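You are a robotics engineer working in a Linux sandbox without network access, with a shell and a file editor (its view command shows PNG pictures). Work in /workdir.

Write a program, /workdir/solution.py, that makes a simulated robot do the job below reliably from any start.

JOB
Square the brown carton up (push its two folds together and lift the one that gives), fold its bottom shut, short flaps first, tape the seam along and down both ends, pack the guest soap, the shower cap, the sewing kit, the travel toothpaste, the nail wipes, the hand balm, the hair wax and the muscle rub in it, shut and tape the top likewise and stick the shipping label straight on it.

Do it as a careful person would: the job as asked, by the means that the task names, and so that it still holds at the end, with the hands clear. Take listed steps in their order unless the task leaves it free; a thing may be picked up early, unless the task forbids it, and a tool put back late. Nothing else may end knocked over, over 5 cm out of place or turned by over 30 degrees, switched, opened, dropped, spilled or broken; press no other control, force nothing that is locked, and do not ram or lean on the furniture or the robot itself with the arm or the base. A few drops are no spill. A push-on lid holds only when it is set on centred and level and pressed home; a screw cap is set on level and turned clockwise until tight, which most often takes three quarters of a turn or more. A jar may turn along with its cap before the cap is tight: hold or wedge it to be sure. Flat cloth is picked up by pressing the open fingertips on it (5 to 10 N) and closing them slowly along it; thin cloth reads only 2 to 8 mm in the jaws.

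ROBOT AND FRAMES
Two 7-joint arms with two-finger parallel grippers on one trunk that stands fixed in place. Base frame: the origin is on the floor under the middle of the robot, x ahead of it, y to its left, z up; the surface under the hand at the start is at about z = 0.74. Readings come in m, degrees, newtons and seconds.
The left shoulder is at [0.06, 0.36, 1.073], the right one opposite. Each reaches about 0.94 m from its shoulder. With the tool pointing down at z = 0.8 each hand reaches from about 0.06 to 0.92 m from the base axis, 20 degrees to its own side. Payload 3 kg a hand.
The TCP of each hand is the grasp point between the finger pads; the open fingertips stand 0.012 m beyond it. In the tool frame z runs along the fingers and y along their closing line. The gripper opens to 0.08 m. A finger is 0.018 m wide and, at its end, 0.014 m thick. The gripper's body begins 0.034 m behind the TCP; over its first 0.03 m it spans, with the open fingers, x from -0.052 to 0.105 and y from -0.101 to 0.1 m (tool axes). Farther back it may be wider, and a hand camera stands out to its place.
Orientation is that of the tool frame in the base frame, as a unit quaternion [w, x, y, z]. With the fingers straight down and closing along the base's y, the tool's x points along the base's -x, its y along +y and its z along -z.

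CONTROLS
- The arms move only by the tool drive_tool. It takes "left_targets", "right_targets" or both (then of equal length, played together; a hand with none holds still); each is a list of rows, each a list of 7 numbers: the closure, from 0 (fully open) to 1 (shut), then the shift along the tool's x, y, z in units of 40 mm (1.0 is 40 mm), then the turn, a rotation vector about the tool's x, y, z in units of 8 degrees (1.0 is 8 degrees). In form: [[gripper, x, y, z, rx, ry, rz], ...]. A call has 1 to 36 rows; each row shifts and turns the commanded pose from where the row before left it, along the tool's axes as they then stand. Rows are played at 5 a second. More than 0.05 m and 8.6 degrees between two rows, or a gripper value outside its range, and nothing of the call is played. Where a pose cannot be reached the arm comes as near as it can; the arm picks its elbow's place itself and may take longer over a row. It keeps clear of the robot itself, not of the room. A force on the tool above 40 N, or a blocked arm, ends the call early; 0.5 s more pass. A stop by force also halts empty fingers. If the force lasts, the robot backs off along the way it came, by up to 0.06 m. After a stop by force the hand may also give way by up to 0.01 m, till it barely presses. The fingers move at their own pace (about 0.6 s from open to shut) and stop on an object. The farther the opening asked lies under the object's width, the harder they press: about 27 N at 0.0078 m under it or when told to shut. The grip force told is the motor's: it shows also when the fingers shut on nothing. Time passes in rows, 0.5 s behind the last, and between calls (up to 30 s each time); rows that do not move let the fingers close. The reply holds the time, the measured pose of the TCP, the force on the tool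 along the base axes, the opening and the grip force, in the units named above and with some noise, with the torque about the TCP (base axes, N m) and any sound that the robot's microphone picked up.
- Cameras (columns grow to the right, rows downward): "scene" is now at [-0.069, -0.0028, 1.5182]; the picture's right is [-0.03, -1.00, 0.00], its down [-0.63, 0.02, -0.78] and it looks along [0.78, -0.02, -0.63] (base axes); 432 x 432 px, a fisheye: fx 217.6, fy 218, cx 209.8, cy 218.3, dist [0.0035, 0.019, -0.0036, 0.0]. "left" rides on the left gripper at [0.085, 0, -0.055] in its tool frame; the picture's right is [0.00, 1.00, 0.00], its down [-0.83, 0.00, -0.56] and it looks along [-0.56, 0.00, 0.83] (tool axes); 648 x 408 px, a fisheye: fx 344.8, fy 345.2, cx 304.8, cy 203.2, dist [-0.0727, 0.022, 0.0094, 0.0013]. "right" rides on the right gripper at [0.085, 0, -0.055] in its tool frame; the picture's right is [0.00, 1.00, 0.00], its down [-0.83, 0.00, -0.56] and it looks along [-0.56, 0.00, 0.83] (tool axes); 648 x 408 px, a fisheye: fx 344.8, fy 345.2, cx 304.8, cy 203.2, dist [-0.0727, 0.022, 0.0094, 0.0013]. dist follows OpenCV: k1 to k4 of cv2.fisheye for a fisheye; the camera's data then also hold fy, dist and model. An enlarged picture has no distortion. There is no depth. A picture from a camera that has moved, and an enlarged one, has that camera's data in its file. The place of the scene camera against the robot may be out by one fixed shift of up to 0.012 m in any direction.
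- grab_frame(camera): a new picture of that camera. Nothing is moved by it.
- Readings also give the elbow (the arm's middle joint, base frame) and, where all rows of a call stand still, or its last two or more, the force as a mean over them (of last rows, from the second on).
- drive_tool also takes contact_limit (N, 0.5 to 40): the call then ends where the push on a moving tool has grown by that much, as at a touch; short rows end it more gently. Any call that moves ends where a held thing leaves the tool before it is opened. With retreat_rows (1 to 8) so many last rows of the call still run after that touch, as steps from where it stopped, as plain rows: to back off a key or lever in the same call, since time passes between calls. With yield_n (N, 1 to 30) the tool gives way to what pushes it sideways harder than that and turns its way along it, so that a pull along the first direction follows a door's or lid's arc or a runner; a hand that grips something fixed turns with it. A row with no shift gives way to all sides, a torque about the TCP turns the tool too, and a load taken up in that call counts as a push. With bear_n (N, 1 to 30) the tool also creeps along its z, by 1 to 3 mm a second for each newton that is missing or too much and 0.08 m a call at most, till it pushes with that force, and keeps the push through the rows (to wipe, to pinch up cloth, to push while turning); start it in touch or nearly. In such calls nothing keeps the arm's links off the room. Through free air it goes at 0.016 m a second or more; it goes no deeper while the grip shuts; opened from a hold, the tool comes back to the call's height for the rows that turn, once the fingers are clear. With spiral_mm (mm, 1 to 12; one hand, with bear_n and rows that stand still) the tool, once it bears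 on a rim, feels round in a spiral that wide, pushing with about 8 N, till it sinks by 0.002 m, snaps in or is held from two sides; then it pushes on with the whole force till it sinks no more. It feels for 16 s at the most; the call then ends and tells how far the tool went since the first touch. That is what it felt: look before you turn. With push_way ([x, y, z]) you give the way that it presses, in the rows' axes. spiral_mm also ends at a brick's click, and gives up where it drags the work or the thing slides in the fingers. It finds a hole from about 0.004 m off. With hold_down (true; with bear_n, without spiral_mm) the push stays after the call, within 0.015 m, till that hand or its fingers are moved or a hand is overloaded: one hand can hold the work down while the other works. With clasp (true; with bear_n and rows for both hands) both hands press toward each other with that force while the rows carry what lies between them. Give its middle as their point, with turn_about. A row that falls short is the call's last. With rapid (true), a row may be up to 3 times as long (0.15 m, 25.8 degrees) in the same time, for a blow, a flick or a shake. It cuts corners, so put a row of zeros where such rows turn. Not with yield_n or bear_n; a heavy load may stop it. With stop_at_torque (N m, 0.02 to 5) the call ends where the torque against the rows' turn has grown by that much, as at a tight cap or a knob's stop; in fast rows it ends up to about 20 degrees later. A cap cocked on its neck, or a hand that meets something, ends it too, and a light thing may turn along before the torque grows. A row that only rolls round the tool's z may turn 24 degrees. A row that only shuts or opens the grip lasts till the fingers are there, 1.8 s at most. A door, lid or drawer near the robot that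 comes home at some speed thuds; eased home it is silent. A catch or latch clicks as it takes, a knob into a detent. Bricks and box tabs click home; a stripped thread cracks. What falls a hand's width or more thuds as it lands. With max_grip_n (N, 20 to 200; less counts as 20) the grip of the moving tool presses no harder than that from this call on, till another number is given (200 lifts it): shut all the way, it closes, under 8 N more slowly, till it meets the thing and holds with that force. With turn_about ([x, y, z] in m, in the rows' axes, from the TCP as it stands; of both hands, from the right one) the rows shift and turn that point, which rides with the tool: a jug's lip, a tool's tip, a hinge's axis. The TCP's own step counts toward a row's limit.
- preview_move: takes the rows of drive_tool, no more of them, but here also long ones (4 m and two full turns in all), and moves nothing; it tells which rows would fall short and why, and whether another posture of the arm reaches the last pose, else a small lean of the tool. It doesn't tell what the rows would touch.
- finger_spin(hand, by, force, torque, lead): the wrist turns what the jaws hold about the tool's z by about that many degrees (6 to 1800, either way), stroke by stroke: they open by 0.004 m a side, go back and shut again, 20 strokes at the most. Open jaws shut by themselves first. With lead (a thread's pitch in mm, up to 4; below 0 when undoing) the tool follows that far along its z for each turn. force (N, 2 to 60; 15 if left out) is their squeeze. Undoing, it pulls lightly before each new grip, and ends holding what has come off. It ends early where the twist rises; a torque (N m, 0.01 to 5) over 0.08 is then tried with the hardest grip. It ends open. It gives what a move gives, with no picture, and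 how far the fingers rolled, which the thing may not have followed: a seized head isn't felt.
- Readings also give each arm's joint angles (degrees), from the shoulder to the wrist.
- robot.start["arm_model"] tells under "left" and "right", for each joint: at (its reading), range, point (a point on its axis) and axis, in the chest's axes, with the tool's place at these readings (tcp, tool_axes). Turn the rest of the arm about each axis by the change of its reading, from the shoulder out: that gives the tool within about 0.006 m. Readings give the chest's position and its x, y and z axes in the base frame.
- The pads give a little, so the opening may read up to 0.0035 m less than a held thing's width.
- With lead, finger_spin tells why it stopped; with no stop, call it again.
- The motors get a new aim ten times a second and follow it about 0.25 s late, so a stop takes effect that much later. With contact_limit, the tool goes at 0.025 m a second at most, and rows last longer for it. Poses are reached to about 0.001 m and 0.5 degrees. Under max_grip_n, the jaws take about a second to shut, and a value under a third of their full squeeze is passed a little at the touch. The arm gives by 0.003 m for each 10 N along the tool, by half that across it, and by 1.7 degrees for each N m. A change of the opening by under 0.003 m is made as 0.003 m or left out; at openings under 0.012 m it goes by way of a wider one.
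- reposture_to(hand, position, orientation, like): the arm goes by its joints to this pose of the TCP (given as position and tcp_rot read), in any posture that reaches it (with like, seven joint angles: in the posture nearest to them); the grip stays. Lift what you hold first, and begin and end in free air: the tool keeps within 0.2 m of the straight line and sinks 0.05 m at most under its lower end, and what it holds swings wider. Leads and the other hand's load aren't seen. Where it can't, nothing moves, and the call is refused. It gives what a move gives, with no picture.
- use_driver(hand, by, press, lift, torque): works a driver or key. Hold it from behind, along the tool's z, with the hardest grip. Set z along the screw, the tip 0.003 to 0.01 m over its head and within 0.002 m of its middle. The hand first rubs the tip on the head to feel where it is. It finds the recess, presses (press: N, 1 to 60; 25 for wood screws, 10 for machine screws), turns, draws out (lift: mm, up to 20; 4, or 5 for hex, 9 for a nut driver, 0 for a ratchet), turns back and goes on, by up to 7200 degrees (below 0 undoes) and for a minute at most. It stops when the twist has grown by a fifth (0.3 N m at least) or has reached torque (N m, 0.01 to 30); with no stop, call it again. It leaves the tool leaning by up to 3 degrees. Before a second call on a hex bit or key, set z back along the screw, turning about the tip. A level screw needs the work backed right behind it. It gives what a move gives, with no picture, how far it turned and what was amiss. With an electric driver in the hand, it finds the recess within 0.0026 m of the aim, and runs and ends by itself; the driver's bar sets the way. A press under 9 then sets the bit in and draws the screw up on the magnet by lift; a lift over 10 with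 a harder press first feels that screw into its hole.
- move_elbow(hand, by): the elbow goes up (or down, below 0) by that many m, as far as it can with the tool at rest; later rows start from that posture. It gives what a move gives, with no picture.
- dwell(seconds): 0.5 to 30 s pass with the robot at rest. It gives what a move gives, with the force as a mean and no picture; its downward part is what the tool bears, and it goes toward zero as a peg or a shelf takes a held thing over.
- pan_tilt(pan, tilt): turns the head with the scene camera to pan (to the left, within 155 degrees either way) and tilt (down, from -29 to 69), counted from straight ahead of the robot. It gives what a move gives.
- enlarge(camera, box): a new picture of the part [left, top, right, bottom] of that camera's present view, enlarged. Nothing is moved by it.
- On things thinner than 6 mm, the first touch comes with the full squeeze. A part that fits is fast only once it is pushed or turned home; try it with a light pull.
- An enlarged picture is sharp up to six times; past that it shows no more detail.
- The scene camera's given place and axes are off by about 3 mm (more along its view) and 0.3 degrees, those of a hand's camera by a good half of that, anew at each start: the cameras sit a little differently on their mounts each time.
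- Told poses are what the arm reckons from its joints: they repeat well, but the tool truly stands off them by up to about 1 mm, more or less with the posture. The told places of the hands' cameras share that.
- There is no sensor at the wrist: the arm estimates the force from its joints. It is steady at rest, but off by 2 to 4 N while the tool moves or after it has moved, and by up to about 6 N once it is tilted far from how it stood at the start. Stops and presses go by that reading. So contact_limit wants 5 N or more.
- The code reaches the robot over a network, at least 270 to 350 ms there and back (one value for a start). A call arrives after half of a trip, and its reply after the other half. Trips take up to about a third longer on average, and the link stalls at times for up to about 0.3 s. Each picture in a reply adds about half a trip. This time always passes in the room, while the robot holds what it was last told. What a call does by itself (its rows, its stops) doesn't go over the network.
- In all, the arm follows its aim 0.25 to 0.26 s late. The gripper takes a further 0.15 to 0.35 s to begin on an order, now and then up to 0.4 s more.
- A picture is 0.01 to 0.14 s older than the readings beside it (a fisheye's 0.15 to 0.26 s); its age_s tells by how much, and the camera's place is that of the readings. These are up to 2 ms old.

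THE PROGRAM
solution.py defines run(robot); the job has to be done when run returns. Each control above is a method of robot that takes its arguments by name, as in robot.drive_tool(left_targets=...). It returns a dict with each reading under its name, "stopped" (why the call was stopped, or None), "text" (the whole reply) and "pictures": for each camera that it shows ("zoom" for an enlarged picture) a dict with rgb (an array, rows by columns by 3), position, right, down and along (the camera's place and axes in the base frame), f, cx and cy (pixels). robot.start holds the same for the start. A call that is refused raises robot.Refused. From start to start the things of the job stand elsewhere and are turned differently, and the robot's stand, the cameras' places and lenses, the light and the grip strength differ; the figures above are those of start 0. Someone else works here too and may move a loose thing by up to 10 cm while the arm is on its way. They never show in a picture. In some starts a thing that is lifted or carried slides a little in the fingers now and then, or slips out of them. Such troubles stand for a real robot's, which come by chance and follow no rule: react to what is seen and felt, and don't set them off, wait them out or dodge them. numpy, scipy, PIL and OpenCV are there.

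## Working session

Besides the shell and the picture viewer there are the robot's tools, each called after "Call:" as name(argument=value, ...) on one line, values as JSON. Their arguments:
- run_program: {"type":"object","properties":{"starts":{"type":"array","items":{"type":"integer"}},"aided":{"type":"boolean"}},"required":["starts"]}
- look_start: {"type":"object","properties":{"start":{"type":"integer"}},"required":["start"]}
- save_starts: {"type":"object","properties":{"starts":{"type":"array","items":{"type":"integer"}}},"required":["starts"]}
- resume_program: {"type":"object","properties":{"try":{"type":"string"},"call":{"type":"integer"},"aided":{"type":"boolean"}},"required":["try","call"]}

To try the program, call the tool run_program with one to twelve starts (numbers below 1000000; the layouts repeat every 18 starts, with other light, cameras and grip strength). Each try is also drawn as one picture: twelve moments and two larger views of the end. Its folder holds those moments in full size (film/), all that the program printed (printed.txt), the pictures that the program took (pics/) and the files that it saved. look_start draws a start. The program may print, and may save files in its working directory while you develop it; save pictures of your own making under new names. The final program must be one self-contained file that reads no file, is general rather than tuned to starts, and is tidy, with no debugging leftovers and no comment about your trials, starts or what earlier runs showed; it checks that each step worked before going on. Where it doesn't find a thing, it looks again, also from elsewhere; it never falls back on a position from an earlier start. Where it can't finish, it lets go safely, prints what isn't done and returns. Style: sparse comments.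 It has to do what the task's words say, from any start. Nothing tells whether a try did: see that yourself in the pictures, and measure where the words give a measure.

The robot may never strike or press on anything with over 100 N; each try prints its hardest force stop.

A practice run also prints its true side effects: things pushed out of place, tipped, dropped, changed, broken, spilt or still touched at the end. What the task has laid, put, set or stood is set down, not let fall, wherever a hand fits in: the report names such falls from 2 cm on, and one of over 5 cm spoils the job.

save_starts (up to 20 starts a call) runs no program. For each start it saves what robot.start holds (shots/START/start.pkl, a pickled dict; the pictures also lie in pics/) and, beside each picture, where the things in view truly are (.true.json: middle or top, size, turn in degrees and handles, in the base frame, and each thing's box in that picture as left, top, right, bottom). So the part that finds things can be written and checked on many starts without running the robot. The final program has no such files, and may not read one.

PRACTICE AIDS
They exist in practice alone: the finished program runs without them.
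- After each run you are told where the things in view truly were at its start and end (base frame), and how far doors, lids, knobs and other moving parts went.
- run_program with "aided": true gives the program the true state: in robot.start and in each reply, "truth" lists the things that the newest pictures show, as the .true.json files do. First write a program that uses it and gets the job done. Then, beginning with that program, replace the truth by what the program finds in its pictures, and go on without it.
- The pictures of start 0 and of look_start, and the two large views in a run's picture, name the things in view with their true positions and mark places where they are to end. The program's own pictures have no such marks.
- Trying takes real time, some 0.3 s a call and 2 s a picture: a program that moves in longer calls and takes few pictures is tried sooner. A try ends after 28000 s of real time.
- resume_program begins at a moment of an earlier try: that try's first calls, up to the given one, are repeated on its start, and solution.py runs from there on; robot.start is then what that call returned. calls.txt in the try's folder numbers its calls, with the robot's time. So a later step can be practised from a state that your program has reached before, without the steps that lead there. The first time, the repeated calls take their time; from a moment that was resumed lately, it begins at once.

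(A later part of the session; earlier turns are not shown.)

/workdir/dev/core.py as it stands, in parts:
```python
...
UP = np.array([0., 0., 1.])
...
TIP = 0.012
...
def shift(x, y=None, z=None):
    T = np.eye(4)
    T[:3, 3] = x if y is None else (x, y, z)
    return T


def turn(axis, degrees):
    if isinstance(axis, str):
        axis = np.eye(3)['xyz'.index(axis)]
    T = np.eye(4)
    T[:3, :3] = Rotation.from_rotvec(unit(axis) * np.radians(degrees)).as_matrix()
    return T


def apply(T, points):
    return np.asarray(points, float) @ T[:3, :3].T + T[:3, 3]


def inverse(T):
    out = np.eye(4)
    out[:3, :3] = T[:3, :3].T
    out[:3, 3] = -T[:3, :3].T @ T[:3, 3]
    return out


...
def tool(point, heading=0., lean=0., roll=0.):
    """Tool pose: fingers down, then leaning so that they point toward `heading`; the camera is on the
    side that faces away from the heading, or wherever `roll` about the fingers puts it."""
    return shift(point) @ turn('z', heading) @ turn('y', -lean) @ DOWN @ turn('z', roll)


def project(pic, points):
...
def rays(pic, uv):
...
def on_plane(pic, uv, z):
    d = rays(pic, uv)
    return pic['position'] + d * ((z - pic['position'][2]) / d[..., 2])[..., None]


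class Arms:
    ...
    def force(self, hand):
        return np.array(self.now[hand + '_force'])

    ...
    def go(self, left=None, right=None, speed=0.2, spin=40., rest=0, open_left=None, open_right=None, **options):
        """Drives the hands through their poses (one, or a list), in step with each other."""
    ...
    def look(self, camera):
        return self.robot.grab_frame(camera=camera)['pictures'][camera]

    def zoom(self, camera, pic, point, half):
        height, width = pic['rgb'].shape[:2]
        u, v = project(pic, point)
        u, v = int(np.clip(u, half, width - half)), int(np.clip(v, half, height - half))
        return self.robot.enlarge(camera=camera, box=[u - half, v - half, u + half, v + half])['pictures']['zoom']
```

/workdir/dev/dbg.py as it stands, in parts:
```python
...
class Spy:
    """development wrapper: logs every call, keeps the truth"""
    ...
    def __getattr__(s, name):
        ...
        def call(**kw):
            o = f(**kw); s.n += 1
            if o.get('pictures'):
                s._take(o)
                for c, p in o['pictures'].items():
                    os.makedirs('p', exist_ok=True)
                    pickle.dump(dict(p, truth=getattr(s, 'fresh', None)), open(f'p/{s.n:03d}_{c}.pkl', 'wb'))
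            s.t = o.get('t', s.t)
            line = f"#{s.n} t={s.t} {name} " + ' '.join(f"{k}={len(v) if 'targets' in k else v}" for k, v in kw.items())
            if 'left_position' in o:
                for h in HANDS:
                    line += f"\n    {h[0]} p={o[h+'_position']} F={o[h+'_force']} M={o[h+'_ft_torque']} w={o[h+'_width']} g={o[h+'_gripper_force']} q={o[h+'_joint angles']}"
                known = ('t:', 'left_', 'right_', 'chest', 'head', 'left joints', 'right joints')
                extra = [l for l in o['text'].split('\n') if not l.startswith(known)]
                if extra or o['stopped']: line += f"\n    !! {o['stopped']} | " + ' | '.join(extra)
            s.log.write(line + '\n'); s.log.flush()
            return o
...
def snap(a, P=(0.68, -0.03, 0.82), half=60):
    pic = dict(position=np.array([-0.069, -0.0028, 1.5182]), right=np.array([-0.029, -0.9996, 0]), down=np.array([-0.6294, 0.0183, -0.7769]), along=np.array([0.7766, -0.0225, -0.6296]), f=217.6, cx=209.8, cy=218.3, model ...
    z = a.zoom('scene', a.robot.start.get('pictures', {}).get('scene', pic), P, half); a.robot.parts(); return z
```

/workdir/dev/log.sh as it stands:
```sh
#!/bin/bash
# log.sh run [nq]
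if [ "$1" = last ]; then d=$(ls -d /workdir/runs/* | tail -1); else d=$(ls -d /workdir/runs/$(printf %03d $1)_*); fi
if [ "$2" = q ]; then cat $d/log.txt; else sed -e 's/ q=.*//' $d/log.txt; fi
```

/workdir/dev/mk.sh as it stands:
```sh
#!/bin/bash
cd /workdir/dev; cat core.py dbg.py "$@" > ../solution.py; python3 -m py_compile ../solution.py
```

Call:
run_program(starts=[17], aided=true)

```text
start 17: the program ran to its end; ended at 36 s after 25 calls; force stops 0; side effects: none; picture: runs/007_start17/film.png
truly, at the start (base frame, m): brown carton middle [0.705, 0.035, 0.742], turned -90.0 degrees; guest soap middle [0.786, 0.293, 0.753], turned 46.0 degrees; brown carton inside top [0.66, 0.035, 0.818], turned -90.0 degrees; shower cap middle [0.806, 0.185, 0.752], turned -95.0 degrees; sewing kit middle [0.642, 0.292, 0.751], turned -176.0 degrees; travel toothpaste middle [0.894, 0.299, 0.753], turned -99.0 degrees; nail wipes middle [0.886, 0.202, 0.755], turned 52.0 degrees; hand balm middle [0.763, 0.405, 0.758], turned -5.0 degrees; hair wax middle [0.552, 0.387, 0.758], turned 160.0 degrees; muscle rub middle [0.693, 0.42, 0.758], turned 9.0 degrees; shipping label middle [0.795, -0.455, 0.815], turned -90.0 degrees; brown carton back bottom flap middle [0.616, -0.115, 0.751], turned to 0.0 degrees (shut 90.0, open 0.0); brown carton front bottom flap middle [0.616, 0.035, 0.742], turned to 0.0 degrees (shut 90.0, open 0.0); brown carton left bottom flap middle [0.62, 0.07, 0.748], turned to 0.0 degrees (shut 90.0, open 0.0); brown carton back wall middle [0.705, -0.115, 0.751], turned to 178.0 degrees (shut 90.0, open 0.0); brown carton left wall middle [0.705, 0.07, 0.748], turned to 2.0 degrees (shut 90.0, open 0.0)
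truly, at the end (base frame, m): brown carton middle [0.704, 0.033, 0.742], turned -90.0 degrees; guest soap middle [0.786, 0.293, 0.753], turned 46.0 degrees; brown carton inside top [0.66, 0.033, 0.819], turned -90.0 degrees; shower cap middle [0.805, 0.188, 0.752], turned -93.0 degrees; sewing kit middle [0.642, 0.292, 0.751], turned -176.0 degrees; travel toothpaste middle [0.894, 0.299, 0.753], turned -99.0 degrees; nail wipes middle [0.886, 0.202, 0.755], turned 52.0 degrees; hand balm middle [0.763, 0.405, 0.758], turned -5.0 degrees; hair wax middle [0.552, 0.387, 0.758], turned 160.0 degrees; muscle rub middle [0.693, 0.42, 0.758], turned 9.0 degrees; shipping label middle [0.795, -0.455, 0.815], turned -90.0 degrees; brown carton left wall middle [0.704, 0.068, 0.748], turned to 2.0 degrees (shut 90.0, open 0.0); red tape gun middle [0.718, -0.323, 0.769], turned 1.0 degrees; brown carton left top flap middle [0.789, 0.067, 0.748], turned to 0.1 degrees (shut 90.0, open 0.0); brown carton left bottom flap middle [0.619, 0.068, 0.748], turned to 0.1 degrees (shut 90.0, open 0.0); brown carton front top flap middle [0.793, 0.032, 0.742], turned to -0.0 degrees (shut 90.0, open 0.0)
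truly, parts that move: brown carton back bottom flap turns from 90 (shut) to 0 (open) degrees: 0 at the start, 0 to 0 on the way, 0 at the end; brown carton front bottom flap turns from 90 (shut) to 0 (open) degrees: 0 at the start, 0 to 0 on the way, -0 at the end; brown carton left bottom flap turns from 90 (shut) to 0 (open) degrees: 0 at the start, 0 to 0.1 on the way, 0.1 at the end; brown carton back wall turns from 90 (shut) to 0 (open) degrees: 178 at the start, 178 to 178 on the way, 178 at the end; brown carton left wall turns from 90 (shut) to 0 (open) degrees: 2 at the start, 2 to 2 on the way, 2 at the end; brown carton left top flap turns from 90 (shut) to 0 (open) degrees: 0 at the start, 0 to 0.1 on the way, 0.1 at the end; brown carton right bottom flap turns from 90 (shut) to 0 (open) degrees: -0 at the start, -0 to -0 on the way, -0 at the end; brown carton front top flap turns from 90 (shut) to 0 (open) degrees: -0 at the start, -0 to -0 on the way, -0 at the end
```

```bash
cd /workdir; dev/log.sh last | sed -e 's/ M=.*//' ; python3 dev/show.py last 4 324
```

```text
#1 t=3.4 drive_tool left_targets=12 right_targets=12
    l p=[0.7043, 0.1608, 0.8197] F=[-1.4, -0.6, -0.1]
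    r p=[0.7049, -0.241, 0.8199] F=[-0.5, -0.2, -2.0]
#2 t=4.6 drive_tool left_targets=2 right_targets=2
    l p=[0.7052, 0.1613, 0.7663] F=[0.3, -0.3, 2.1]
    r p=[0.7051, -0.2408, 0.7652] F=[-1.4, 1.4, 0.0]
#3 t=6.5 drive_tool left_targets=1 contact_limit=6
    l p=[0.7052, 0.1614, 0.7526] F=[-0.3, 0.3, 0.5]
    r p=[0.7049, -0.2411, 0.7651] F=[-0.9, 1.4, -0.3]
    !! stopped in row 1 (left hand): the force on the tool changed by as much as was asked; the commanded pose now lies on the row's line, as far along as the tool got | stopped in row 1 (left hand): the force on the tool changed by as much as was asked; the commanded pose now lies on the row's line, as far along as the tool got
#4 t=7.5 drive_tool left_targets=1
    l p=[0.706, 0.1613, 0.7525] F=[0.7, 2.3, 7.9]
    r p=[0.7048, -0.2411, 0.7652] F=[-0.9, 1.4, -0.2]
#5 t=9.2 drive_tool left_targets=4
    l p=[0.706, 0.1613, 0.7525] F=[-0.3, 2.8, 7.7]
    r p=[0.7048, -0.2411, 0.7652] F=[-1.0, 1.3, -0.3]
#6 t=10.2 drive_tool right_targets=1
    l p=[0.706, 0.1613, 0.7525] F=[0.6, 2.4, 7.5]
    r p=[0.7055, -0.2399, 0.7556] F=[-0.3, 2.7, 2.1]
#7 t=12.1 dwell seconds=1
    l p=[0.706, 0.1613, 0.7525] F=[0.7, 2.5, 7.5]
    r p=[0.7055, -0.24, 0.7555] F=[0.0, 2.5, 1.7]
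#8 t=13.2 drive_tool left_targets=1
    l p=[0.7047, 0.16, 0.7532] F=[0.5, -1.6, 1.1]
    r p=[0.7055, -0.24, 0.7554] F=[-0.7, 2.6, 1.8]
#9 t=13.2 enlarge camera=scene box=[156, 118, 276, 238]
>> parts {'left wall': 2.0, 'left bottom flap': 0.0, 'left top flap': 0.0, 'right bottom flap': -0.0} {'brown carton': ([0.705, 0.035, 0.742], -90.0, 0), 'red tape gun': ([0.718, -0.321, 0.77], 1.0, 4)}
#10 t=15.6 drive_tool left_targets=5 right_targets=5
    l p=[0.7052, 0.1539, 0.7535] F=[0.7, 0.4, 1.2]
    r p=[0.7052, -0.2342, 0.7538] F=[0.1, 0.3, -1.1]
#11 t=15.6 grab_frame camera=right
#12 t=17.9 drive_tool right_targets=4
    l p=[0.7053, 0.1543, 0.7536] F=[0.7, 1.8, 1.2]
    r p=[0.7052, -0.2335, 0.7538] F=[0.3, -1.2, -0.7]
#13 t=19.6 drive_tool right_targets=4
    l p=[0.7052, 0.1542, 0.7539] F=[0.7, 2.8, 1.2]
    r p=[0.7052, -0.2333, 0.7538] F=[0.0, -2.3, -0.7]
#14 t=21.3 drive_tool right_targets=4
    l p=[0.7052, 0.1549, 0.7539] F=[0.7, 3.2, 1.5]
    r p=[0.7055, -0.2326, 0.761] F=[-0.9, -3.0, -1.1]
#15 t=21.3 enlarge camera=scene box=[156, 118, 276, 238]
>> parts {'left wall': 2.0, 'back wall': 178.0, 'left bottom flap': 0.0, 'left top flap': 0.0} {'brown carton': ([0.705, 0.036, 0.744], -90.0, 1), 'red tape gun': ([0.718, -0.323, 0.769], 1.0, 0)}
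#16 t=23.7 drive_tool right_targets=5
    l p=[0.7054, 0.1556, 0.7535] F=[-0.2, 5.1, 1.7]
    r p=[0.7051, -0.2314, 0.7742] F=[-0.3, -5.3, -1.4]
#17 t=23.7 enlarge camera=scene box=[156, 118, 276, 238]
>> parts {'left wall': 2.0, 'left bottom flap': 0.0, 'left top flap': 0.0, 'back wall': 178.0} {'brown carton': ([0.705, 0.037, 0.748], -90.0, 3), 'red tape gun': ([0.718, -0.323, 0.769], 1.0, 0)}
#18 t=26.5 drive_tool right_targets=7
    l p=[0.7057, 0.1575, 0.7538] F=[-0.1, 7.6, 1.6]
    r p=[0.7055, -0.227, 0.7993] F=[0.5, -8.6, -1.6]
#19 t=26.5 enlarge camera=scene box=[156, 118, 276, 238]
>> parts {'left wall': 2.0, 'left bottom flap': 0.0, 'left top flap': 0.0, 'back wall': 178.0} {'brown carton': ([0.705, 0.039, 0.755], -90.0, 7), 'red tape gun': ([0.718, -0.323, 0.769], 1.0, 0)}
#20 t=29.2 drive_tool right_targets=7
    l p=[0.7059, 0.1608, 0.7536] F=[0.4, 14.2, 1.1]
    r p=[0.7059, -0.2193, 0.8243] F=[-0.1, -16.9, 1.6]
#21 t=29.2 enlarge camera=scene box=[156, 118, 276, 238]
>> parts {'left wall': 2.0, 'left bottom flap': 0.0, 'left top flap': 0.0, 'back wall': 178.0, 'right bottom flap': -0.0} {'brown carton': ([0.706, 0.044, 0.763], -90.0, 11)}
#22 t=32.2 drive_tool right_targets=8
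    l p=[0.7068, 0.1683, 0.7535] F=[-0.3, 26.5, 3.2]
    r p=[0.7075, -0.2036, 0.8584] F=[-1.3, -30.3, 7.9]
#23 t=32.2 enlarge camera=scene box=[156, 118, 276, 238]
>> parts {'left wall': 2.0, 'left bottom flap': 0.0, 'left top flap': 0.0, 'back wall': 178.0, 'right bottom flap': -0.0} {'brown carton': ([0.707, 0.053, 0.773], -90.0, 16)}
#24 t=35.1 drive_tool right_targets=7
    l p=[0.705, 0.1536, 0.7539] F=[-0.6, 0.1, 0.8]
    r p=[0.7053, -0.2481, 0.855] F=[-0.6, 0.0, -0.9]
#25 t=35.1 enlarge camera=scene box=[156, 118, 276, 238]
>> parts {'left wall': 2.0, 'left top flap': 0.1, 'left bottom flap': 0.1, 'front top flap': -0.0} {'brown carton': ([0.704, 0.033, 0.742], -90.0, 0), 'red tape gun': ([0.718, -0.323, 0.769], 1.0, 0)}
/workdir/runs/007_start17 8
```

View /tmp/a.png

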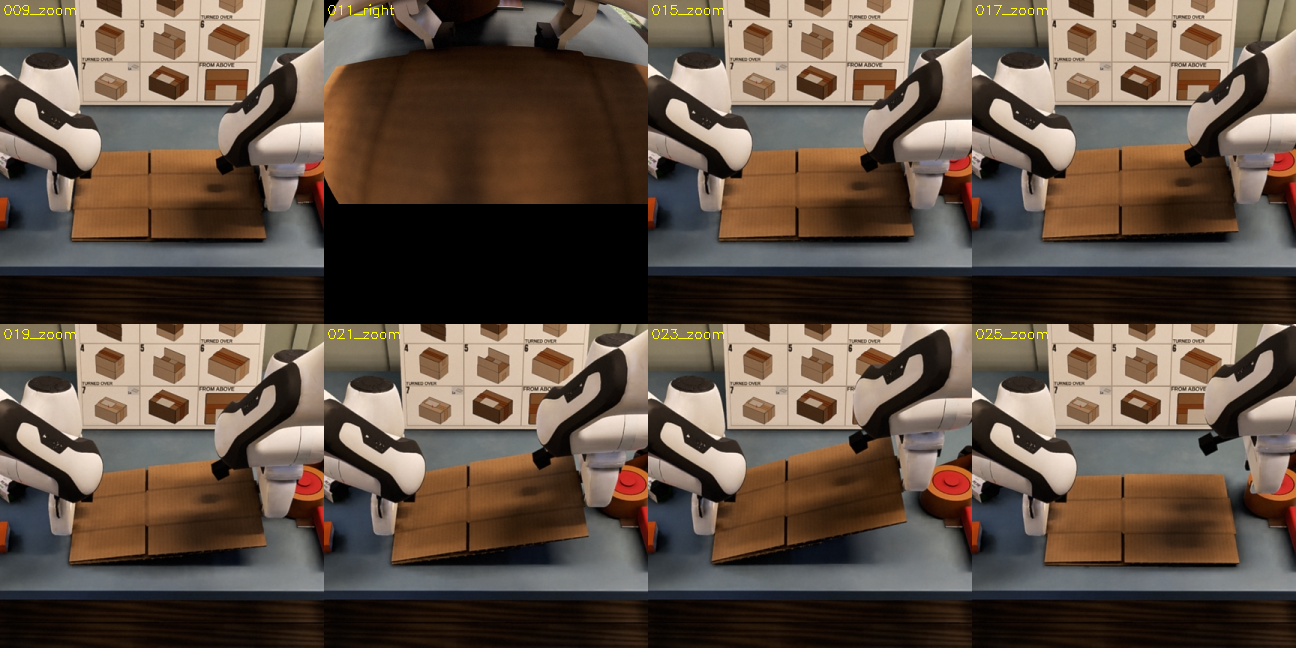

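```bash
cd /workdir && python3 - <<'E'
import re
s=open('dev/dbg.py').read()
s=s.replace("""line += f"\\n    {h[0]} p={o[h+'_position']} F={o[h+'_force']} M=""","""w_, x_, y_, z_ = o[h+'_tcp_rot']; Z = Rotation.from_quat([x_, y_, z_, w_]).as_matrix()[:, 2]
                    line += f"\\n    {h[0]} p={o[h+'_position']} z={np.round(Z,2).tolist()} F={o[h+'_force']} M=""")
s=s.replace("""if extra or o['stopped']: line += f"\\n    !! {o['stopped']} | " + ' | '.join(extra)""","""if extra or o['stopped']: line += f"\\n    !! " + ' | '.join(extra)""")
open('dev/dbg.py','w').write(s)
E
cat > dev/e1.py <<'E'
def run(robot):
    r = Spy(robot); a = Arms(r)
    C = shift(0.705, 0.035, 0.74)
    yl = 0.11; yr = -0.26
    L = lambda y, z, lean=12: C @ tool([0, y, z], -90, lean) @ shift(-0.009, 0, -TIP) @ shift(0.018, 0, 0)
    R = lambda y, z, lean=8: C @ tool([0, y, z], -90, lean) @ shift(-0.009, 0, -TIP)
    a.go(L(yl + .006, .08), R(yr - .006, .08), open_left=0.05, open_right=0.05)
    a.go(L(yl + .006, .004), R(yr - .006, .001), speed=.1, rest=2)
    a.go(L(yl - .002, .004), R(yr + .002, .001), speed=.02)
    a.go(right=R(yr + .002, .011), speed=.02)
    for d in (4, 6, 8, 10, 12, 14):
        a.go(L(yl - d / 1000, .004), R(yr + d / 1000, .011), speed=.02, rest=2)
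        if d >= 8 and a.force('left')[1] < 6: break
    snap(a)
    def arc(t, lean=0):
        t = np.radians(t)
        return R(-0.11 - 0.15 * np.cos(t) + .002, .0 + 0.15 * np.sin(t), lean)
    a.go(L(yl, .004), arc(30), speed=.04, rest=2); snap(a)
    for t0, t1 in ((30, 45), (45, 55)):
        a.go(right=[arc(t) for t in np.linspace(t0, t1, 4)[1:]], speed=.04, rest=3)
        snap(a)
    a.go(right=[arc(t) for t in np.linspace(55, 20, 4)[1:]], speed=.04)
    snap(a)
    r.dwell(seconds=10)
    snap(a)
E
dev/mk.sh e1.py
```

```text
(no output)
```

Call:
run_program(starts=[17], aided=true)

```text
start 17: the program ran to its end; ended at 42 s after 21 calls; force stops 0; side effects: parcel right is still touched; parcel left is still touched; picture: runs/008_start17/film.png
truly, at the start (base frame, m): brown carton middle [0.705, 0.035, 0.742], turned -90.0 degrees; guest soap middle [0.786, 0.293, 0.753], turned 46.0 degrees; brown carton inside top [0.66, 0.035, 0.818], turned -90.0 degrees; shower cap middle [0.806, 0.185, 0.752], turned -95.0 degrees; sewing kit middle [0.642, 0.292, 0.751], turned -176.0 degrees; travel toothpaste middle [0.894, 0.299, 0.753], turned -99.0 degrees; nail wipes middle [0.886, 0.202, 0.755], turned 52.0 degrees; hand balm middle [0.763, 0.405, 0.758], turned -5.0 degrees; hair wax middle [0.552, 0.387, 0.758], turned 160.0 degrees; muscle rub middle [0.693, 0.42, 0.758], turned 9.0 degrees; shipping label middle [0.795, -0.455, 0.815], turned -90.0 degrees; brown carton back bottom flap middle [0.616, -0.115, 0.751], turned to 0.0 degrees (shut 90.0, open 0.0); brown carton front bottom flap middle [0.616, 0.035, 0.742], turned to 0.0 degrees (shut 90.0, open 0.0); brown carton left bottom flap middle [0.62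, 0.07, 0.748], turned to 0.0 degrees (shut 90.0, open 0.0); brown carton back wall middle [0.705, -0.115, 0.751], turned to 178.0 degrees (shut 90.0, open 0.0); brown carton left wall middle [0.705, 0.07, 0.748], turned to 2.0 degrees (shut 90.0, open 0.0)
truly, at the end (base frame, m): brown carton middle [0.705, 0.035, 0.742], turned -90.0 degrees; guest soap middle [0.786, 0.293, 0.753], turned 46.0 degrees; brown carton inside top [0.661, 0.035, 0.818], turned -90.0 degrees; shower cap middle [0.806, 0.185, 0.752], turned -95.0 degrees; sewing kit middle [0.642, 0.292, 0.751], turned -176.0 degrees; travel toothpaste middle [0.894, 0.299, 0.753], turned -99.0 degrees; nail wipes middle [0.886, 0.202, 0.755], turned 52.0 degrees; hand balm middle [0.763, 0.405, 0.758], turned -5.0 degrees; hair wax middle [0.552, 0.387, 0.758], turned 160.0 degrees; muscle rub middle [0.693, 0.42, 0.758], turned 9.0 degrees; shipping label middle [0.795, -0.455, 0.815], turned -90.0 degrees; brown carton left wall middle [0.706, 0.077, 0.775], turned to 22.9 degrees (shut 90.0, open 0.0); red tape gun middle [0.719, -0.321, 0.769], turned 2.0 degrees; brown carton left bottom flap middle [0.621, 0.077, 0.775], turned to 0.0 degrees (shut 90.0, open 0.0); brown carton left top flap middle [0.791, 0.076, 0.775], turned to 0.0 degrees (shut 90.0, open 0.0); brown carton right bottom flap middle [0.62, -0.145, 0.771], turned to -0.0 degrees (shut 90.0, open 0.0)
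truly, parts that move: brown carton back bottom flap turns from 90 (shut) to 0 (open) degrees: 0 at the start, 0 to 0 on the way, 0 at the end; brown carton front bottom flap turns from 90 (shut) to 0 (open) degrees: 0 at the start, 0 to 0 on the way, 0 at the end; brown carton left bottom flap turns from 90 (shut) to 0 (open) degrees: 0 at the start, 0 to 0 on the way, 0 at the end; brown carton back wall turns from 90 (shut) to 0 (open) degrees: 178 at the start, 134.9 to 178 on the way, 134.9 at the end; brown carton left wall turns from 90 (shut) to 0 (open) degrees: 2 at the start, 2 to 55.7 on the way, 22.9 at the end; brown carton left top flap turns from 90 (shut) to 0 (open) degrees: 0 at the start, 0 to 0 on the way, 0 at the end; brown carton right bottom flap turns from 90 (shut) to 0 (open) degrees: -0 at the start, -0 to -0 on the way, -0 at the end; brown carton right wall turns from 90 (shut) to 0 (open) degrees: 45.1 at the start, 22.8 to 55.7 on the way, 22.8 at the end
```

```bash
cd /workdir; dev/log.sh last | sed -e 's/ M=.*//' | grep -v enlarge ; python3 dev/show.py last 6 216
```

```text
#1 t=3.1 drive_tool left_targets=12 right_targets=12
    l p=[0.7055, 0.1625, 0.8304] z=[-0.01, -0.21, -0.98] F=[-0.3, -1.9, 1.6]
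    r p=[0.7054, -0.2378, 0.8332] z=[-0.0, -0.14, -0.99] F=[0.3, -0.1, -1.6]
#2 t=5.2 drive_tool left_targets=6 right_targets=6
    l p=[0.7046, 0.1624, 0.7542] z=[-0.0, -0.21, -0.98] F=[0.6, 0.1, 1.9]
    r p=[0.7049, -0.2385, 0.7535] z=[-0.0, -0.14, -0.99] F=[-2.6, 1.2, 0.3]
#3 t=6.7 drive_tool left_targets=3 right_targets=3
    l p=[0.7053, 0.1568, 0.7543] z=[-0.0, -0.21, -0.98] F=[-0.6, 3.6, 1.2]
    r p=[0.7055, -0.2325, 0.7539] z=[-0.0, -0.14, -0.99] F=[-2.1, -2.5, 0.7]
#4 t=8.1 drive_tool right_targets=3
    l p=[0.7053, 0.1568, 0.7543] z=[-0.0, -0.21, -0.98] F=[-1.0, 3.8, 1.0]
    r p=[0.7045, -0.2322, 0.7623] z=[-0.0, -0.14, -0.99] F=[-0.7, -2.0, -0.9]
#5 t=9.6 drive_tool left_targets=3 right_targets=3
    l p=[0.7058, 0.1565, 0.7543] z=[-0.0, -0.2, -0.98] F=[-0.6, 6.3, 1.5]
    r p=[0.7044, -0.2323, 0.7624] z=[-0.0, -0.14, -0.99] F=[-0.5, -5.8, -1.0]
#6 t=11.0 drive_tool left_targets=3 right_targets=3
    l p=[0.7067, 0.1564, 0.754] z=[-0.0, -0.2, -0.98] F=[-0.7, 10.7, 1.6]
    r p=[0.705, -0.2322, 0.7626] z=[-0.0, -0.14, -0.99] F=[-0.5, -8.9, -0.6]
#7 t=12.5 drive_tool left_targets=3 right_targets=3
    l p=[0.7069, 0.1561, 0.754] z=[-0.0, -0.2, -0.98] F=[-1.1, 13.8, 1.8]
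    r p=[0.7053, -0.2324, 0.7626] z=[-0.0, -0.14, -0.99] F=[-0.6, -12.8, -0.5]
#8 t=13.9 drive_tool left_targets=3 right_targets=3
    l p=[0.7068, 0.1561, 0.754] z=[-0.0, -0.2, -0.98] F=[-0.6, 17.6, 1.9]
    r p=[0.7057, -0.2323, 0.7625] z=[-0.0, -0.14, -0.99] F=[-0.3, -15.6, 0.0]
#9 t=15.4 drive_tool left_targets=3 right_targets=3
    l p=[0.7075, 0.1562, 0.7542] z=[-0.01, -0.2, -0.98] F=[-0.8, 20.8, 2.1]
    r p=[0.7054, -0.2323, 0.7623] z=[-0.0, -0.15, -0.99] F=[0.1, -19.3, 0.2]
#10 t=16.9 drive_tool left_targets=3 right_targets=3
    l p=[0.7078, 0.1561, 0.7542] z=[-0.01, -0.2, -0.98] F=[-0.6, 24.4, 2.2]
    r p=[0.7055, -0.2323, 0.7625] z=[-0.0, -0.15, -0.99] F=[0.3, -22.2, 0.5]
>> parts {'left wall': 2.1, 'back wall': 177.9, 'right bottom flap': -0.0, 'left bottom flap': 0.0} {'brown carton': ([0.707, 0.036, 0.744], -90.0, 1), 'red tape gun': ([0.719, -0.321, 0.769], 2.0, 0)}
#12 t=20.4 drive_tool left_targets=10 right_targets=10
    l p=[0.7058, 0.1586, 0.7541] z=[-0.0, -0.21, -0.98] F=[0.6, 5.5, 1.9]
    r p=[0.7051, -0.2145, 0.8273] z=[-0.0, -0.0, -1.0] F=[-0.3, -5.6, -0.7]
>> parts {'left wall': 27.2, 'left bottom flap': 0.0, 'left top flap': 0.0, 'right bottom flap': -0.0, 'back wall': 152.8} {'brown carton': ([0.706, 0.037, 0.746], -90.0, 2)}
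#14 t=23.4 drive_tool right_targets=8
    l p=[0.7057, 0.1586, 0.7541] z=[-0.0, -0.21, -0.98] F=[0.4, 5.3, 1.9]
    r p=[0.7052, -0.1899, 0.8577] z=[-0.01, 0.0, -1.0] F=[0.2, -3.2, -0.6]
>> parts {'left wall': 45.1, 'right wall': 45.1, 'left bottom flap': 0.0, 'left top flap': 0.0, 'right bottom flap': -0.0} {'brown carton': ([0.706, 0.036, 0.743], -90.0, 1)}
#16 t=26.3 drive_tool right_targets=7
    l p=[0.7057, 0.1584, 0.7541] z=[-0.0, -0.21, -0.98] F=[0.2, 4.9, 2.0]
    r p=[0.7054, -0.1699, 0.8748] z=[-0.01, 0.0, -1.0] F=[1.1, -2.2, -1.0]
>> parts {'left wall': 55.7, 'right wall': 55.7, 'left bottom flap': 0.0, 'left top flap': 0.0, 'right bottom flap': -0.0} {'brown carton': ([0.706, 0.035, 0.743], -90.0, 0)}
#18 t=30.1 drive_tool right_targets=12
    l p=[0.7051, 0.1565, 0.7542] z=[-0.0, -0.21, -0.98] F=[-1.2, 3.0, 2.7]
    r p=[0.705, -0.2234, 0.8027] z=[-0.0, 0.0, -1.0] F=[0.9, -0.4, -0.2]
>> parts {'left wall': 22.9, 'left bottom flap': 0.0, 'left top flap': 0.0, 'right bottom flap': -0.0} {'brown carton': ([0.705, 0.035, 0.742], -90.0, 0), 'red tape gun': ([0.719, -0.321, 0.769], 2.0, 0)}
#20 t=41.5 dwell seconds=10
    l p=[0.7052, 0.1564, 0.7542] z=[-0.0, -0.21, -0.98] F=[-0.7, 1.8, 2.4]
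    r p=[0.7051, -0.2235, 0.803] z=[-0.0, 0.0, -1.0] F=[1.1, 0.2, -0.2]
>> parts {'left wall': 22.9, 'left bottom flap': 0.0, 'left top flap': 0.0, 'right bottom flap': -0.0} {'brown carton': ([0.705, 0.035, 0.742], -90.0, 0), 'red tape gun': ([0.719, -0.321, 0.769], 2.0, 0)}
/workdir/runs/008_start17 6
```

View /tmp/a.png

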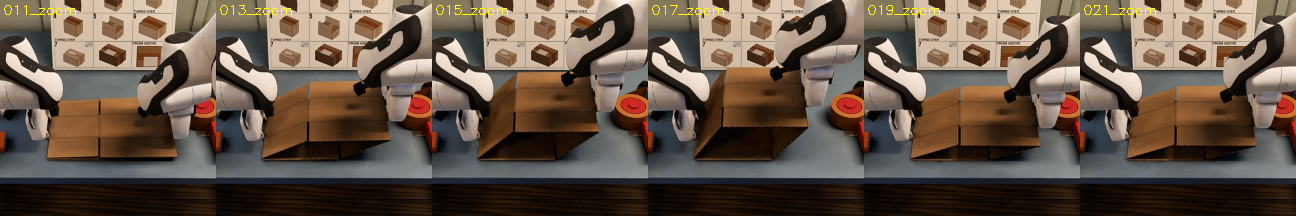

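```bash
cd /workdir
cat > dev/ortho.py <<'E'
import sys; sys.path.insert(0,'/workdir/dev')
from core import *
import json, pickle
def load(f):
    p=json.load(open(f.replace('.png','.json')))
    for k in ('position','right','down','along'): p[k]=np.array(p[k])
    p['rgb']=cv2.imread(f)[...,::-1].copy(); return p
def ortho(pic,x0,x1,y0,y1,z,res,T=np.eye(4),grid=None):
    xs=np.arange(x1,x0,-res); ys=np.arange(y1,y0,-res)
    Y,X=np.meshgrid(ys,xs); P=apply(T,np.stack([X,Y,np.full_like(X,z)],-1))
    uv=project(pic,P).astype(np.float32)
    im=cv2.remap(pic['rgb'][...,::-1].copy(),uv[...,0],uv[...,1],cv2.INTER_LINEAR)
    if grid:
        ov=im.copy()
        for a in np.arange(np.ceil(x0/grid),x1/grid)*grid:
            r=int(round((x1-a)/res)); cv2.line(ov,(0,r),(9999,r),(0,255,0),1); cv2.putText(im,'%d'%round(a*1000),(0,r),0,.35,(0,255,255)); cv2.putText(ov,'%d'%round(a*1000),(0,r),0,.35,(0,255,255))
        for a in np.arange(np.ceil(y0/grid),y1/grid)*grid:
            c=int(round((y1-a)/res)); cv2.line(ov,(c,0),(c,9999),(0,255,0),1); cv2.putText(im,'%d'%round(a*1000),(c,10),0,.35,(0,255,255)); cv2.putText(ov,'%d'%round(a*1000),(c,10),0,.35,(0,255,255))
        im=cv2.addWeighted(ov,.3,im,.7,0)
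    return im
E
python3 - <<'E'
import sys; sys.path.insert(0,'/workdir/dev')
from ortho import *
ims=[]
for s in range(18):
    d=pickle.load(open(f'/workdir/shots/{s}/start.pkl','rb'))['pictures']
    r=ortho(d['right'],0.42,1.1,-0.78,0.0,0.745,0.003); l=ortho(d['left'],0.42,1.1,0.0,0.54,0.745,0.003)
    im=np.hstack([l,r]); 
    for x in (0.5,): cv2.line(im,(0,int((1.1-x)/.003)),(999,int((1.1-x)/.003)),(0,255,0),1)
    cv2.putText(im,str(s),(5,20),0,.7,(0,0,255),2); ims.append(im)
cv2.imwrite('/tmp/a.png',np.vstack([np.hstack(ims[i:i+3]) for i in range(0,18,3)]))
E
```

```text
(no output)
```

View /tmp/a.png

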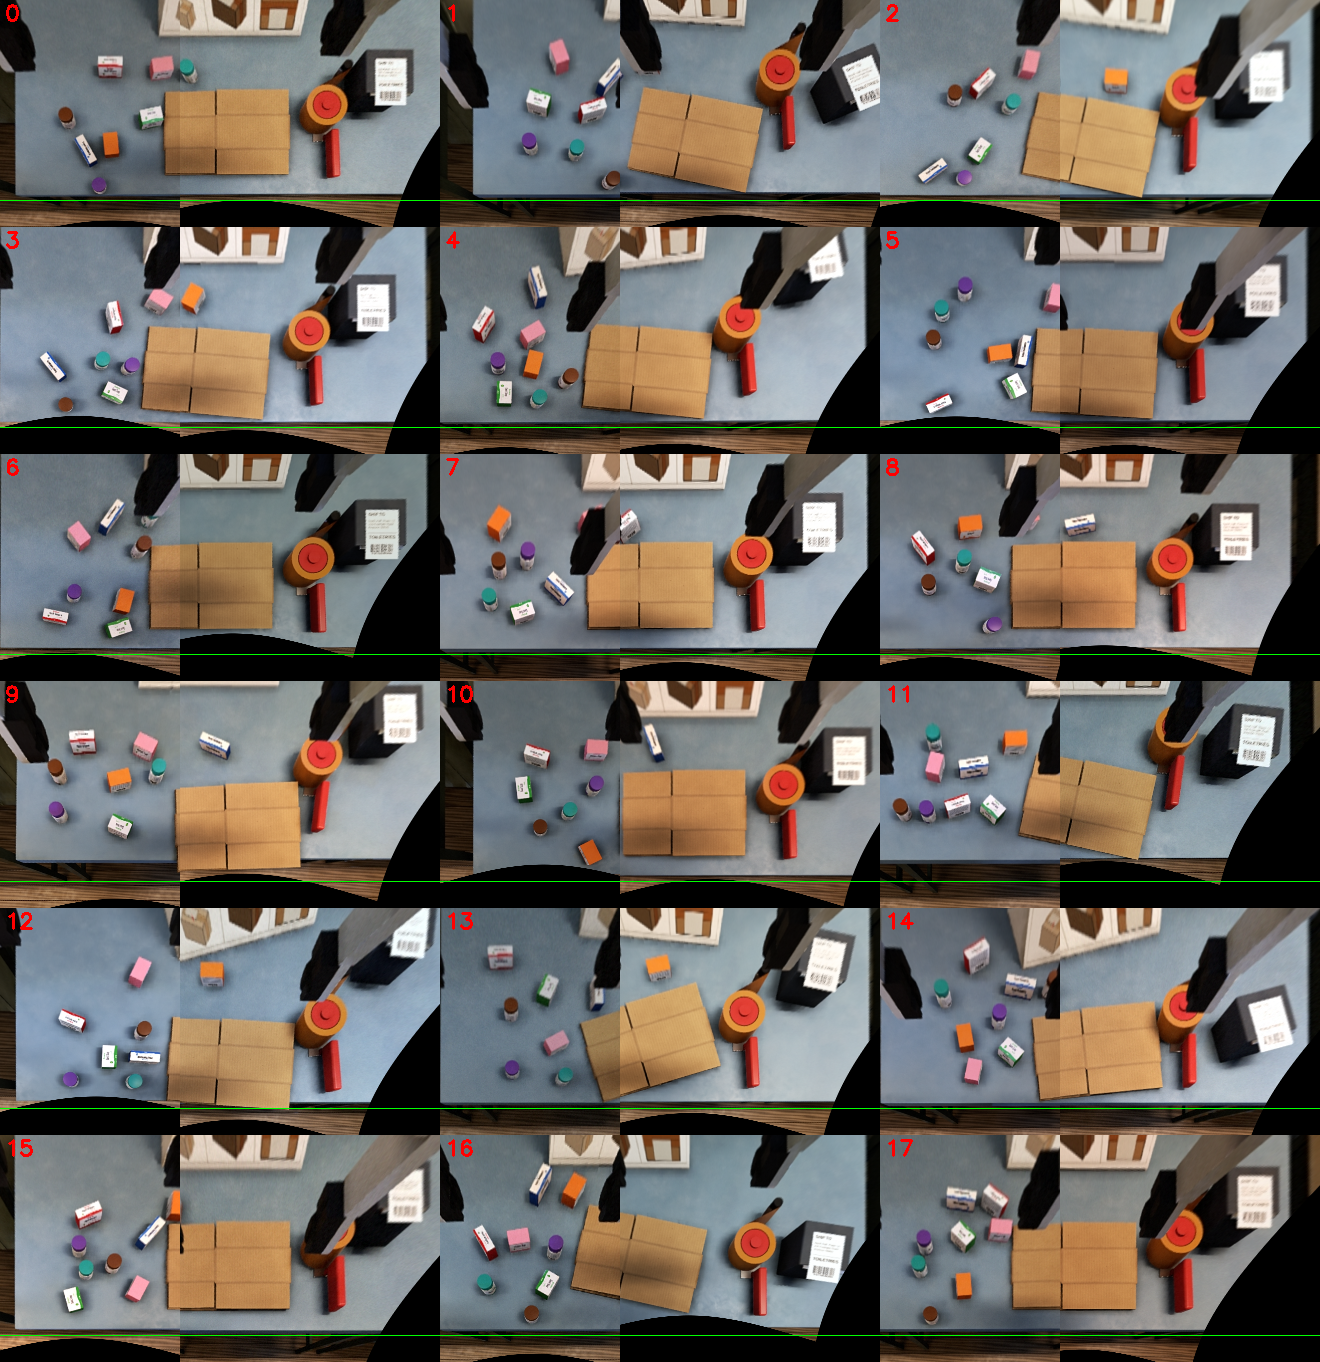

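```bash
cd /workdir && python3 - <<'E'
import sys; sys.path.insert(0,'/workdir/dev')
from ortho import *
import glob
d='/workdir/runs/004_start16/pics/'
P={k:load(d+f'{k}_zoom.png') for k in ('005','010','015','018')}
def tri(obs):
    A=np.zeros((3,3)); b=np.zeros(3)
    for p,uv in obs:
        r=rays(p,uv); M=np.eye(3)-np.outer(r,r); A+=M; b+=M@p['position']
    X=np.linalg.solve(A,b); return X,[np.round(project(p,X)-uv,1) for p,uv in obs]
G=shift(0.709,-0.387,0.74)@turn('z',1)
Gi=inverse(G)
def rep(n,obs):
    X,e=tri(obs); print(n,np.round(apply(Gi,X),4),e)
rep('roller top',[(P['005'],(506,267)),(P['010'],(992-648,310)),(P['015'],(482,1083-648)),(P['018'],(975-648,975-648))])
rep('blade tip top',[(P['010'],(925-648,188)),(P['015'],(635,1025-648)),(P['018'],(1005-648,964-648))])
rep('blade root top',[(P['010'],(867-648,236)),(P['015'],(573,986-648)),(P['005'],(620,117))])
X,_=tri([(P['005'],(506,267)),(P['010'],(992-648,310)),(P['015'],(482,1083-648))])
print('roller dia',np.linalg.norm(on_plane(P['005'],(425,267),X[2])-on_plane(P['005'],(586,267),X[2])))
d='/workdir/runs/003_start0/pics/'
G0=shift(0.719,-0.421,0.74)@turn('z',2)
a=ortho(load(d+'007_right.png'),-0.17,0.17,-0.08,0.08,0.046,0.0005,G0,0.02)
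b=ortho(load(d+'007_right.png'),-0.17,0.17,-0.08,0.08,0.053,0.0005,G0,0.02)
c=ortho(load(d+'017_right.png'),-0.17,0.17,-0.08,0.08,0.046,0.0005,G0,0.02)
# side view through the handle plane
S=G0@shift(0,-0.031,0)@np.array([[1,0,0,0],[0,0,-1,0],[0,1,0,0],[0,0,0,1.]])
e=ortho(load(d+'017_right.png'),-0.17,0.17,-0.02,0.08,0.0,0.0005,S,0.02)
cv2.imwrite('/tmp/a.png',np.hstack([a,b,c,e]))
E
```

```text
roller top [ 0.1428 -0.0509  0.0553] [array([ 0.2, -9.3]), array([ 0.6, -3.3]), array([1.2, 0.2]), array([-0.7,  1.6])]
blade tip top [ 0.1319 -0.0258  0.0546] [array([-1.2, -1.3]), array([-1.5,  0.9]), array([0.2, 0.1])]
blade root top [ 0.1243 -0.0353  0.0549] [array([ 4.6, -1.2]), array([-1.3,  3.7]), array([  1.2, -10.1])]
roller dia 0.023462444741060132
```

View /tmp/a.png

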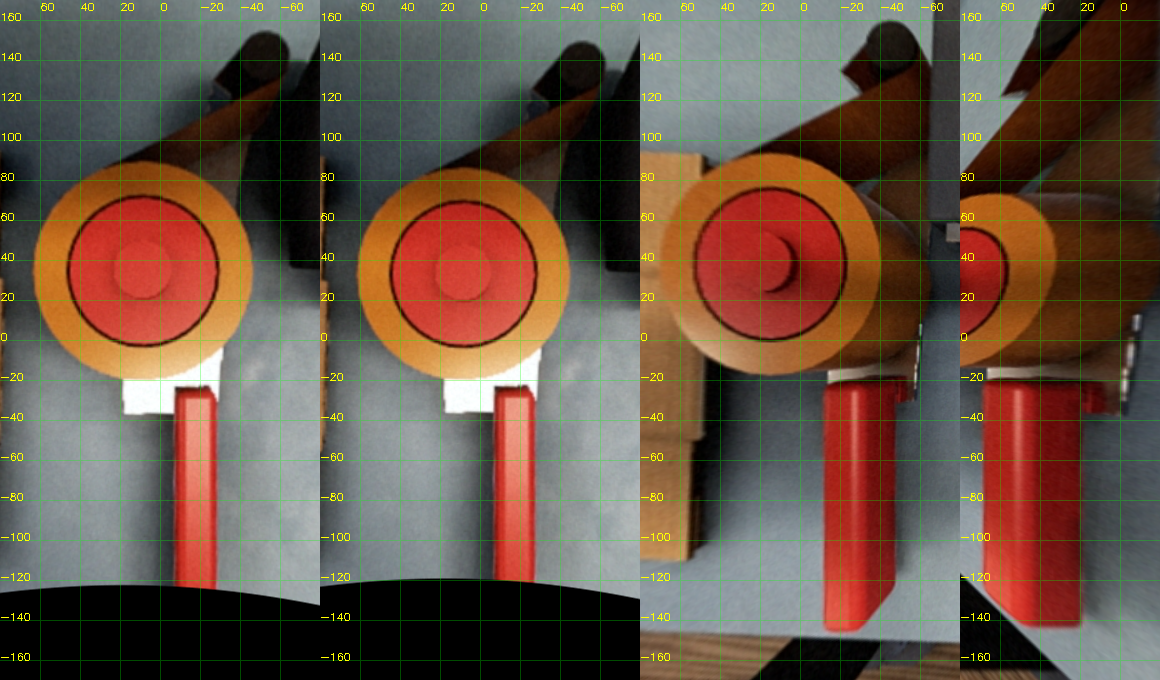

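```bash
cd /workdir
cat > dev/e2.py <<'E'
ROLLER = shift(0.1415, -0.0505, 0.029)
GRIP = tool([-0.042, -0.0175, 0.032], 0, 0)
def gun_at(point, travel, phi):
    t = np.array([np.cos(np.radians(travel)), np.sin(np.radians(travel)), 0]); c, s = np.cos(np.radians(phi)), np.sin(np.radians(phi))
    T = shift(point); T[:3, 0] = -c * UP - s * t; T[:3, 1] = -c * t + s * UP; T[:3, 2] = np.cross(T[:3, 0], T[:3, 1])
    return T @ inverse(ROLLER) @ GRIP
def run(robot):
    r = Spy(robot); a = Arms(r)
    G = shift(0.719, -0.321, 0.74) @ turn('z', 2)
    H = G @ GRIP
    a.go(tool([0.70, 0.13, 0.85], -90, 25), shift(0, 0, .1) @ H, open_right=0.05)
    a.go(tool([0.70, 0.12, 0.775], -90, 25), H, speed=.1, rest=2)
    a.go(left=tool([0.70, 0.12, 0.758], -90, 25), speed=.05, rest=2)
    a.go(open_right=0, rest=3)
    a.look('right')
    a.go(right=shift(0, 0, .2) @ H, speed=.1, rest=3)
    a.look('right')
    top = 0.753 + 0.012
    Q = lambda x, z, phi: gun_at([x, -0.08, top + z], 180, phi)
    a.go(right=Q(.80, .15, 20), rest=3)
    a.go(right=Q(.80, .015, 20), speed=.1, rest=3)
    a.look('right')
    lp = a.look('left')
    def see(x): a.zoom('left', lp, [x, -0.08, 0.79], 80)
    for z in (0.004, 0, -0.004, -0.008):
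        a.go(right=Q(.80, z, 20), speed=.03, rest=3)
    see(.8)
    for x in (.79, .77, .74, .70):
        a.go(right=Q(x, -.008, 20), speed=.04, rest=3)
    see(.74); a.look('right'); snap(a, (0.72, -0.08, 0.78), 40)
    a.go(right=Q(.70, .01, 20), speed=.04, rest=3)
    a.go(right=Q(.66, .04, 20), speed=.04, rest=3)
    see(.69)
    for phi in (0, -20, -40, -60, -70):
        a.go(right=Q(.66, .04, phi), speed=.1, spin=20, rest=3)
        if phi <= -40: see(.69)
    a.go(right=Q(.63, .06, -70), speed=.04, rest=3)
    see(.69)
    a.go(right=Q(.58, .10, -30), speed=.08, rest=3)
    see(.69); snap(a, (0.72, -0.08, 0.78), 40); a.look('right')
E
dev/mk.sh e2.py
```

```text
(no output)
```

Call:
run_program(starts=[17], aided=true)

```text
start 17: the program ran to its end; ended at 68 s after 40 calls; force stops 0; side effects: parcel left is still touched; parcel left bottom is still touched; parcel left top is still touched; parcel gun is still touched; picture: runs/009_start17/film.png
truly, at the start (base frame, m): brown carton middle [0.705, 0.035, 0.742], turned -90.0 degrees; guest soap middle [0.786, 0.293, 0.753], turned 46.0 degrees; brown carton inside top [0.66, 0.035, 0.818], turned -90.0 degrees; shower cap middle [0.806, 0.185, 0.752], turned -95.0 degrees; sewing kit middle [0.642, 0.292, 0.751], turned -176.0 degrees; travel toothpaste middle [0.894, 0.299, 0.753], turned -99.0 degrees; nail wipes middle [0.886, 0.202, 0.755], turned 52.0 degrees; hand balm middle [0.763, 0.405, 0.758], turned -5.0 degrees; hair wax middle [0.552, 0.387, 0.758], turned 160.0 degrees; muscle rub middle [0.693, 0.42, 0.758], turned 9.0 degrees; shipping label middle [0.795, -0.455, 0.815], turned -90.0 degrees; brown carton back bottom flap middle [0.616, -0.115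, 0.751], turned to 0.0 degrees (shut 90.0, open 0.0); brown carton front bottom flap middle [0.616, 0.035, 0.742], turned to 0.0 degrees (shut 90.0, open 0.0); brown carton left bottom flap middle [0.62, 0.07, 0.748], turned to 0.0 degrees (shut 90.0, open 0.0); brown carton back wall middle [0.705, -0.115, 0.751], turned to 178.0 degrees (shut 90.0, open 0.0); brown carton left wall middle [0.705, 0.07, 0.748], turned to 2.0 degrees (shut 90.0, open 0.0)
truly, at the end (base frame, m): brown carton middle [0.706, 0.035, 0.742], turned -90.0 degrees; brown carton inside top [0.661, 0.035, 0.818], turned -90.0 degrees; shower cap middle [0.806, 0.185, 0.752], turned -95.0 degrees; sewing kit middle [0.642, 0.292, 0.751], turned -176.0 degrees; travel toothpaste middle [0.894, 0.299, 0.753], turned -99.0 degrees; nail wipes middle [0.886, 0.202, 0.755], turned 52.0 degrees; hand balm middle [0.763, 0.405, 0.758], turned -5.0 degrees; hair wax middle [0.552, 0.387, 0.758], turned 160.0 degrees; muscle rub middle [0.693, 0.42, 0.758], turned 9.0 degrees; shipping label middle [0.795, -0.455, 0.815], turned -90.0 degrees; brown carton left wall middle [0.706, 0.07, 0.748], turned to 2.0 degrees (shut 90.0, open 0.0); red tape gun middle [0.66, -0.079, 0.965], turned 179.0 degrees; brown carton left bottom flap middle [0.621, 0.07, 0.748], turned to 0.1 degrees (shut 90.0, open 0.0); brown carton left top flap middle [0.791, 0.07, 0.748], turned to 0.0 degrees (shut 90.0, open 0.0); brown carton front bottom flap middle [0.617, 0.035, 0.742], turned to 0.1 degrees (shut 90.0, open 0.0); brown carton front top flap middle [0.794, 0.035, 0.742], turned to 0.1 degrees (shut 90.0, open 0.0)
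truly, parts that move: brown carton back bottom flap turns from 90 (shut) to 0 (open) degrees: 0 at the start, 0 to 0 on the way, 0 at the end; brown carton front bottom flap turns from 90 (shut) to 0 (open) degrees: 0 at the start, 0 to 0.1 on the way, 0.1 at the end; brown carton left bottom flap turns from 90 (shut) to 0 (open) degrees: 0 at the start, 0 to 0.1 on the way, 0.1 at the end; brown carton back wall turns from 90 (shut) to 0 (open) degrees: 178 at the start, 178 to 178 on the way, 178 at the end; brown carton left wall turns from 90 (shut) to 0 (open) degrees: 2 at the start, 2 to 2 on the way, 2 at the end; brown carton left top flap turns from 90 (shut) to 0 (open) degrees: 0 at the start, 0 to 0 on the way, 0 at the end; brown carton front top flap turns from 90 (shut) to 0 (open) degrees: 0.1 at the start, 0.1 to 0.1 on the way, 0.1 at the end
```

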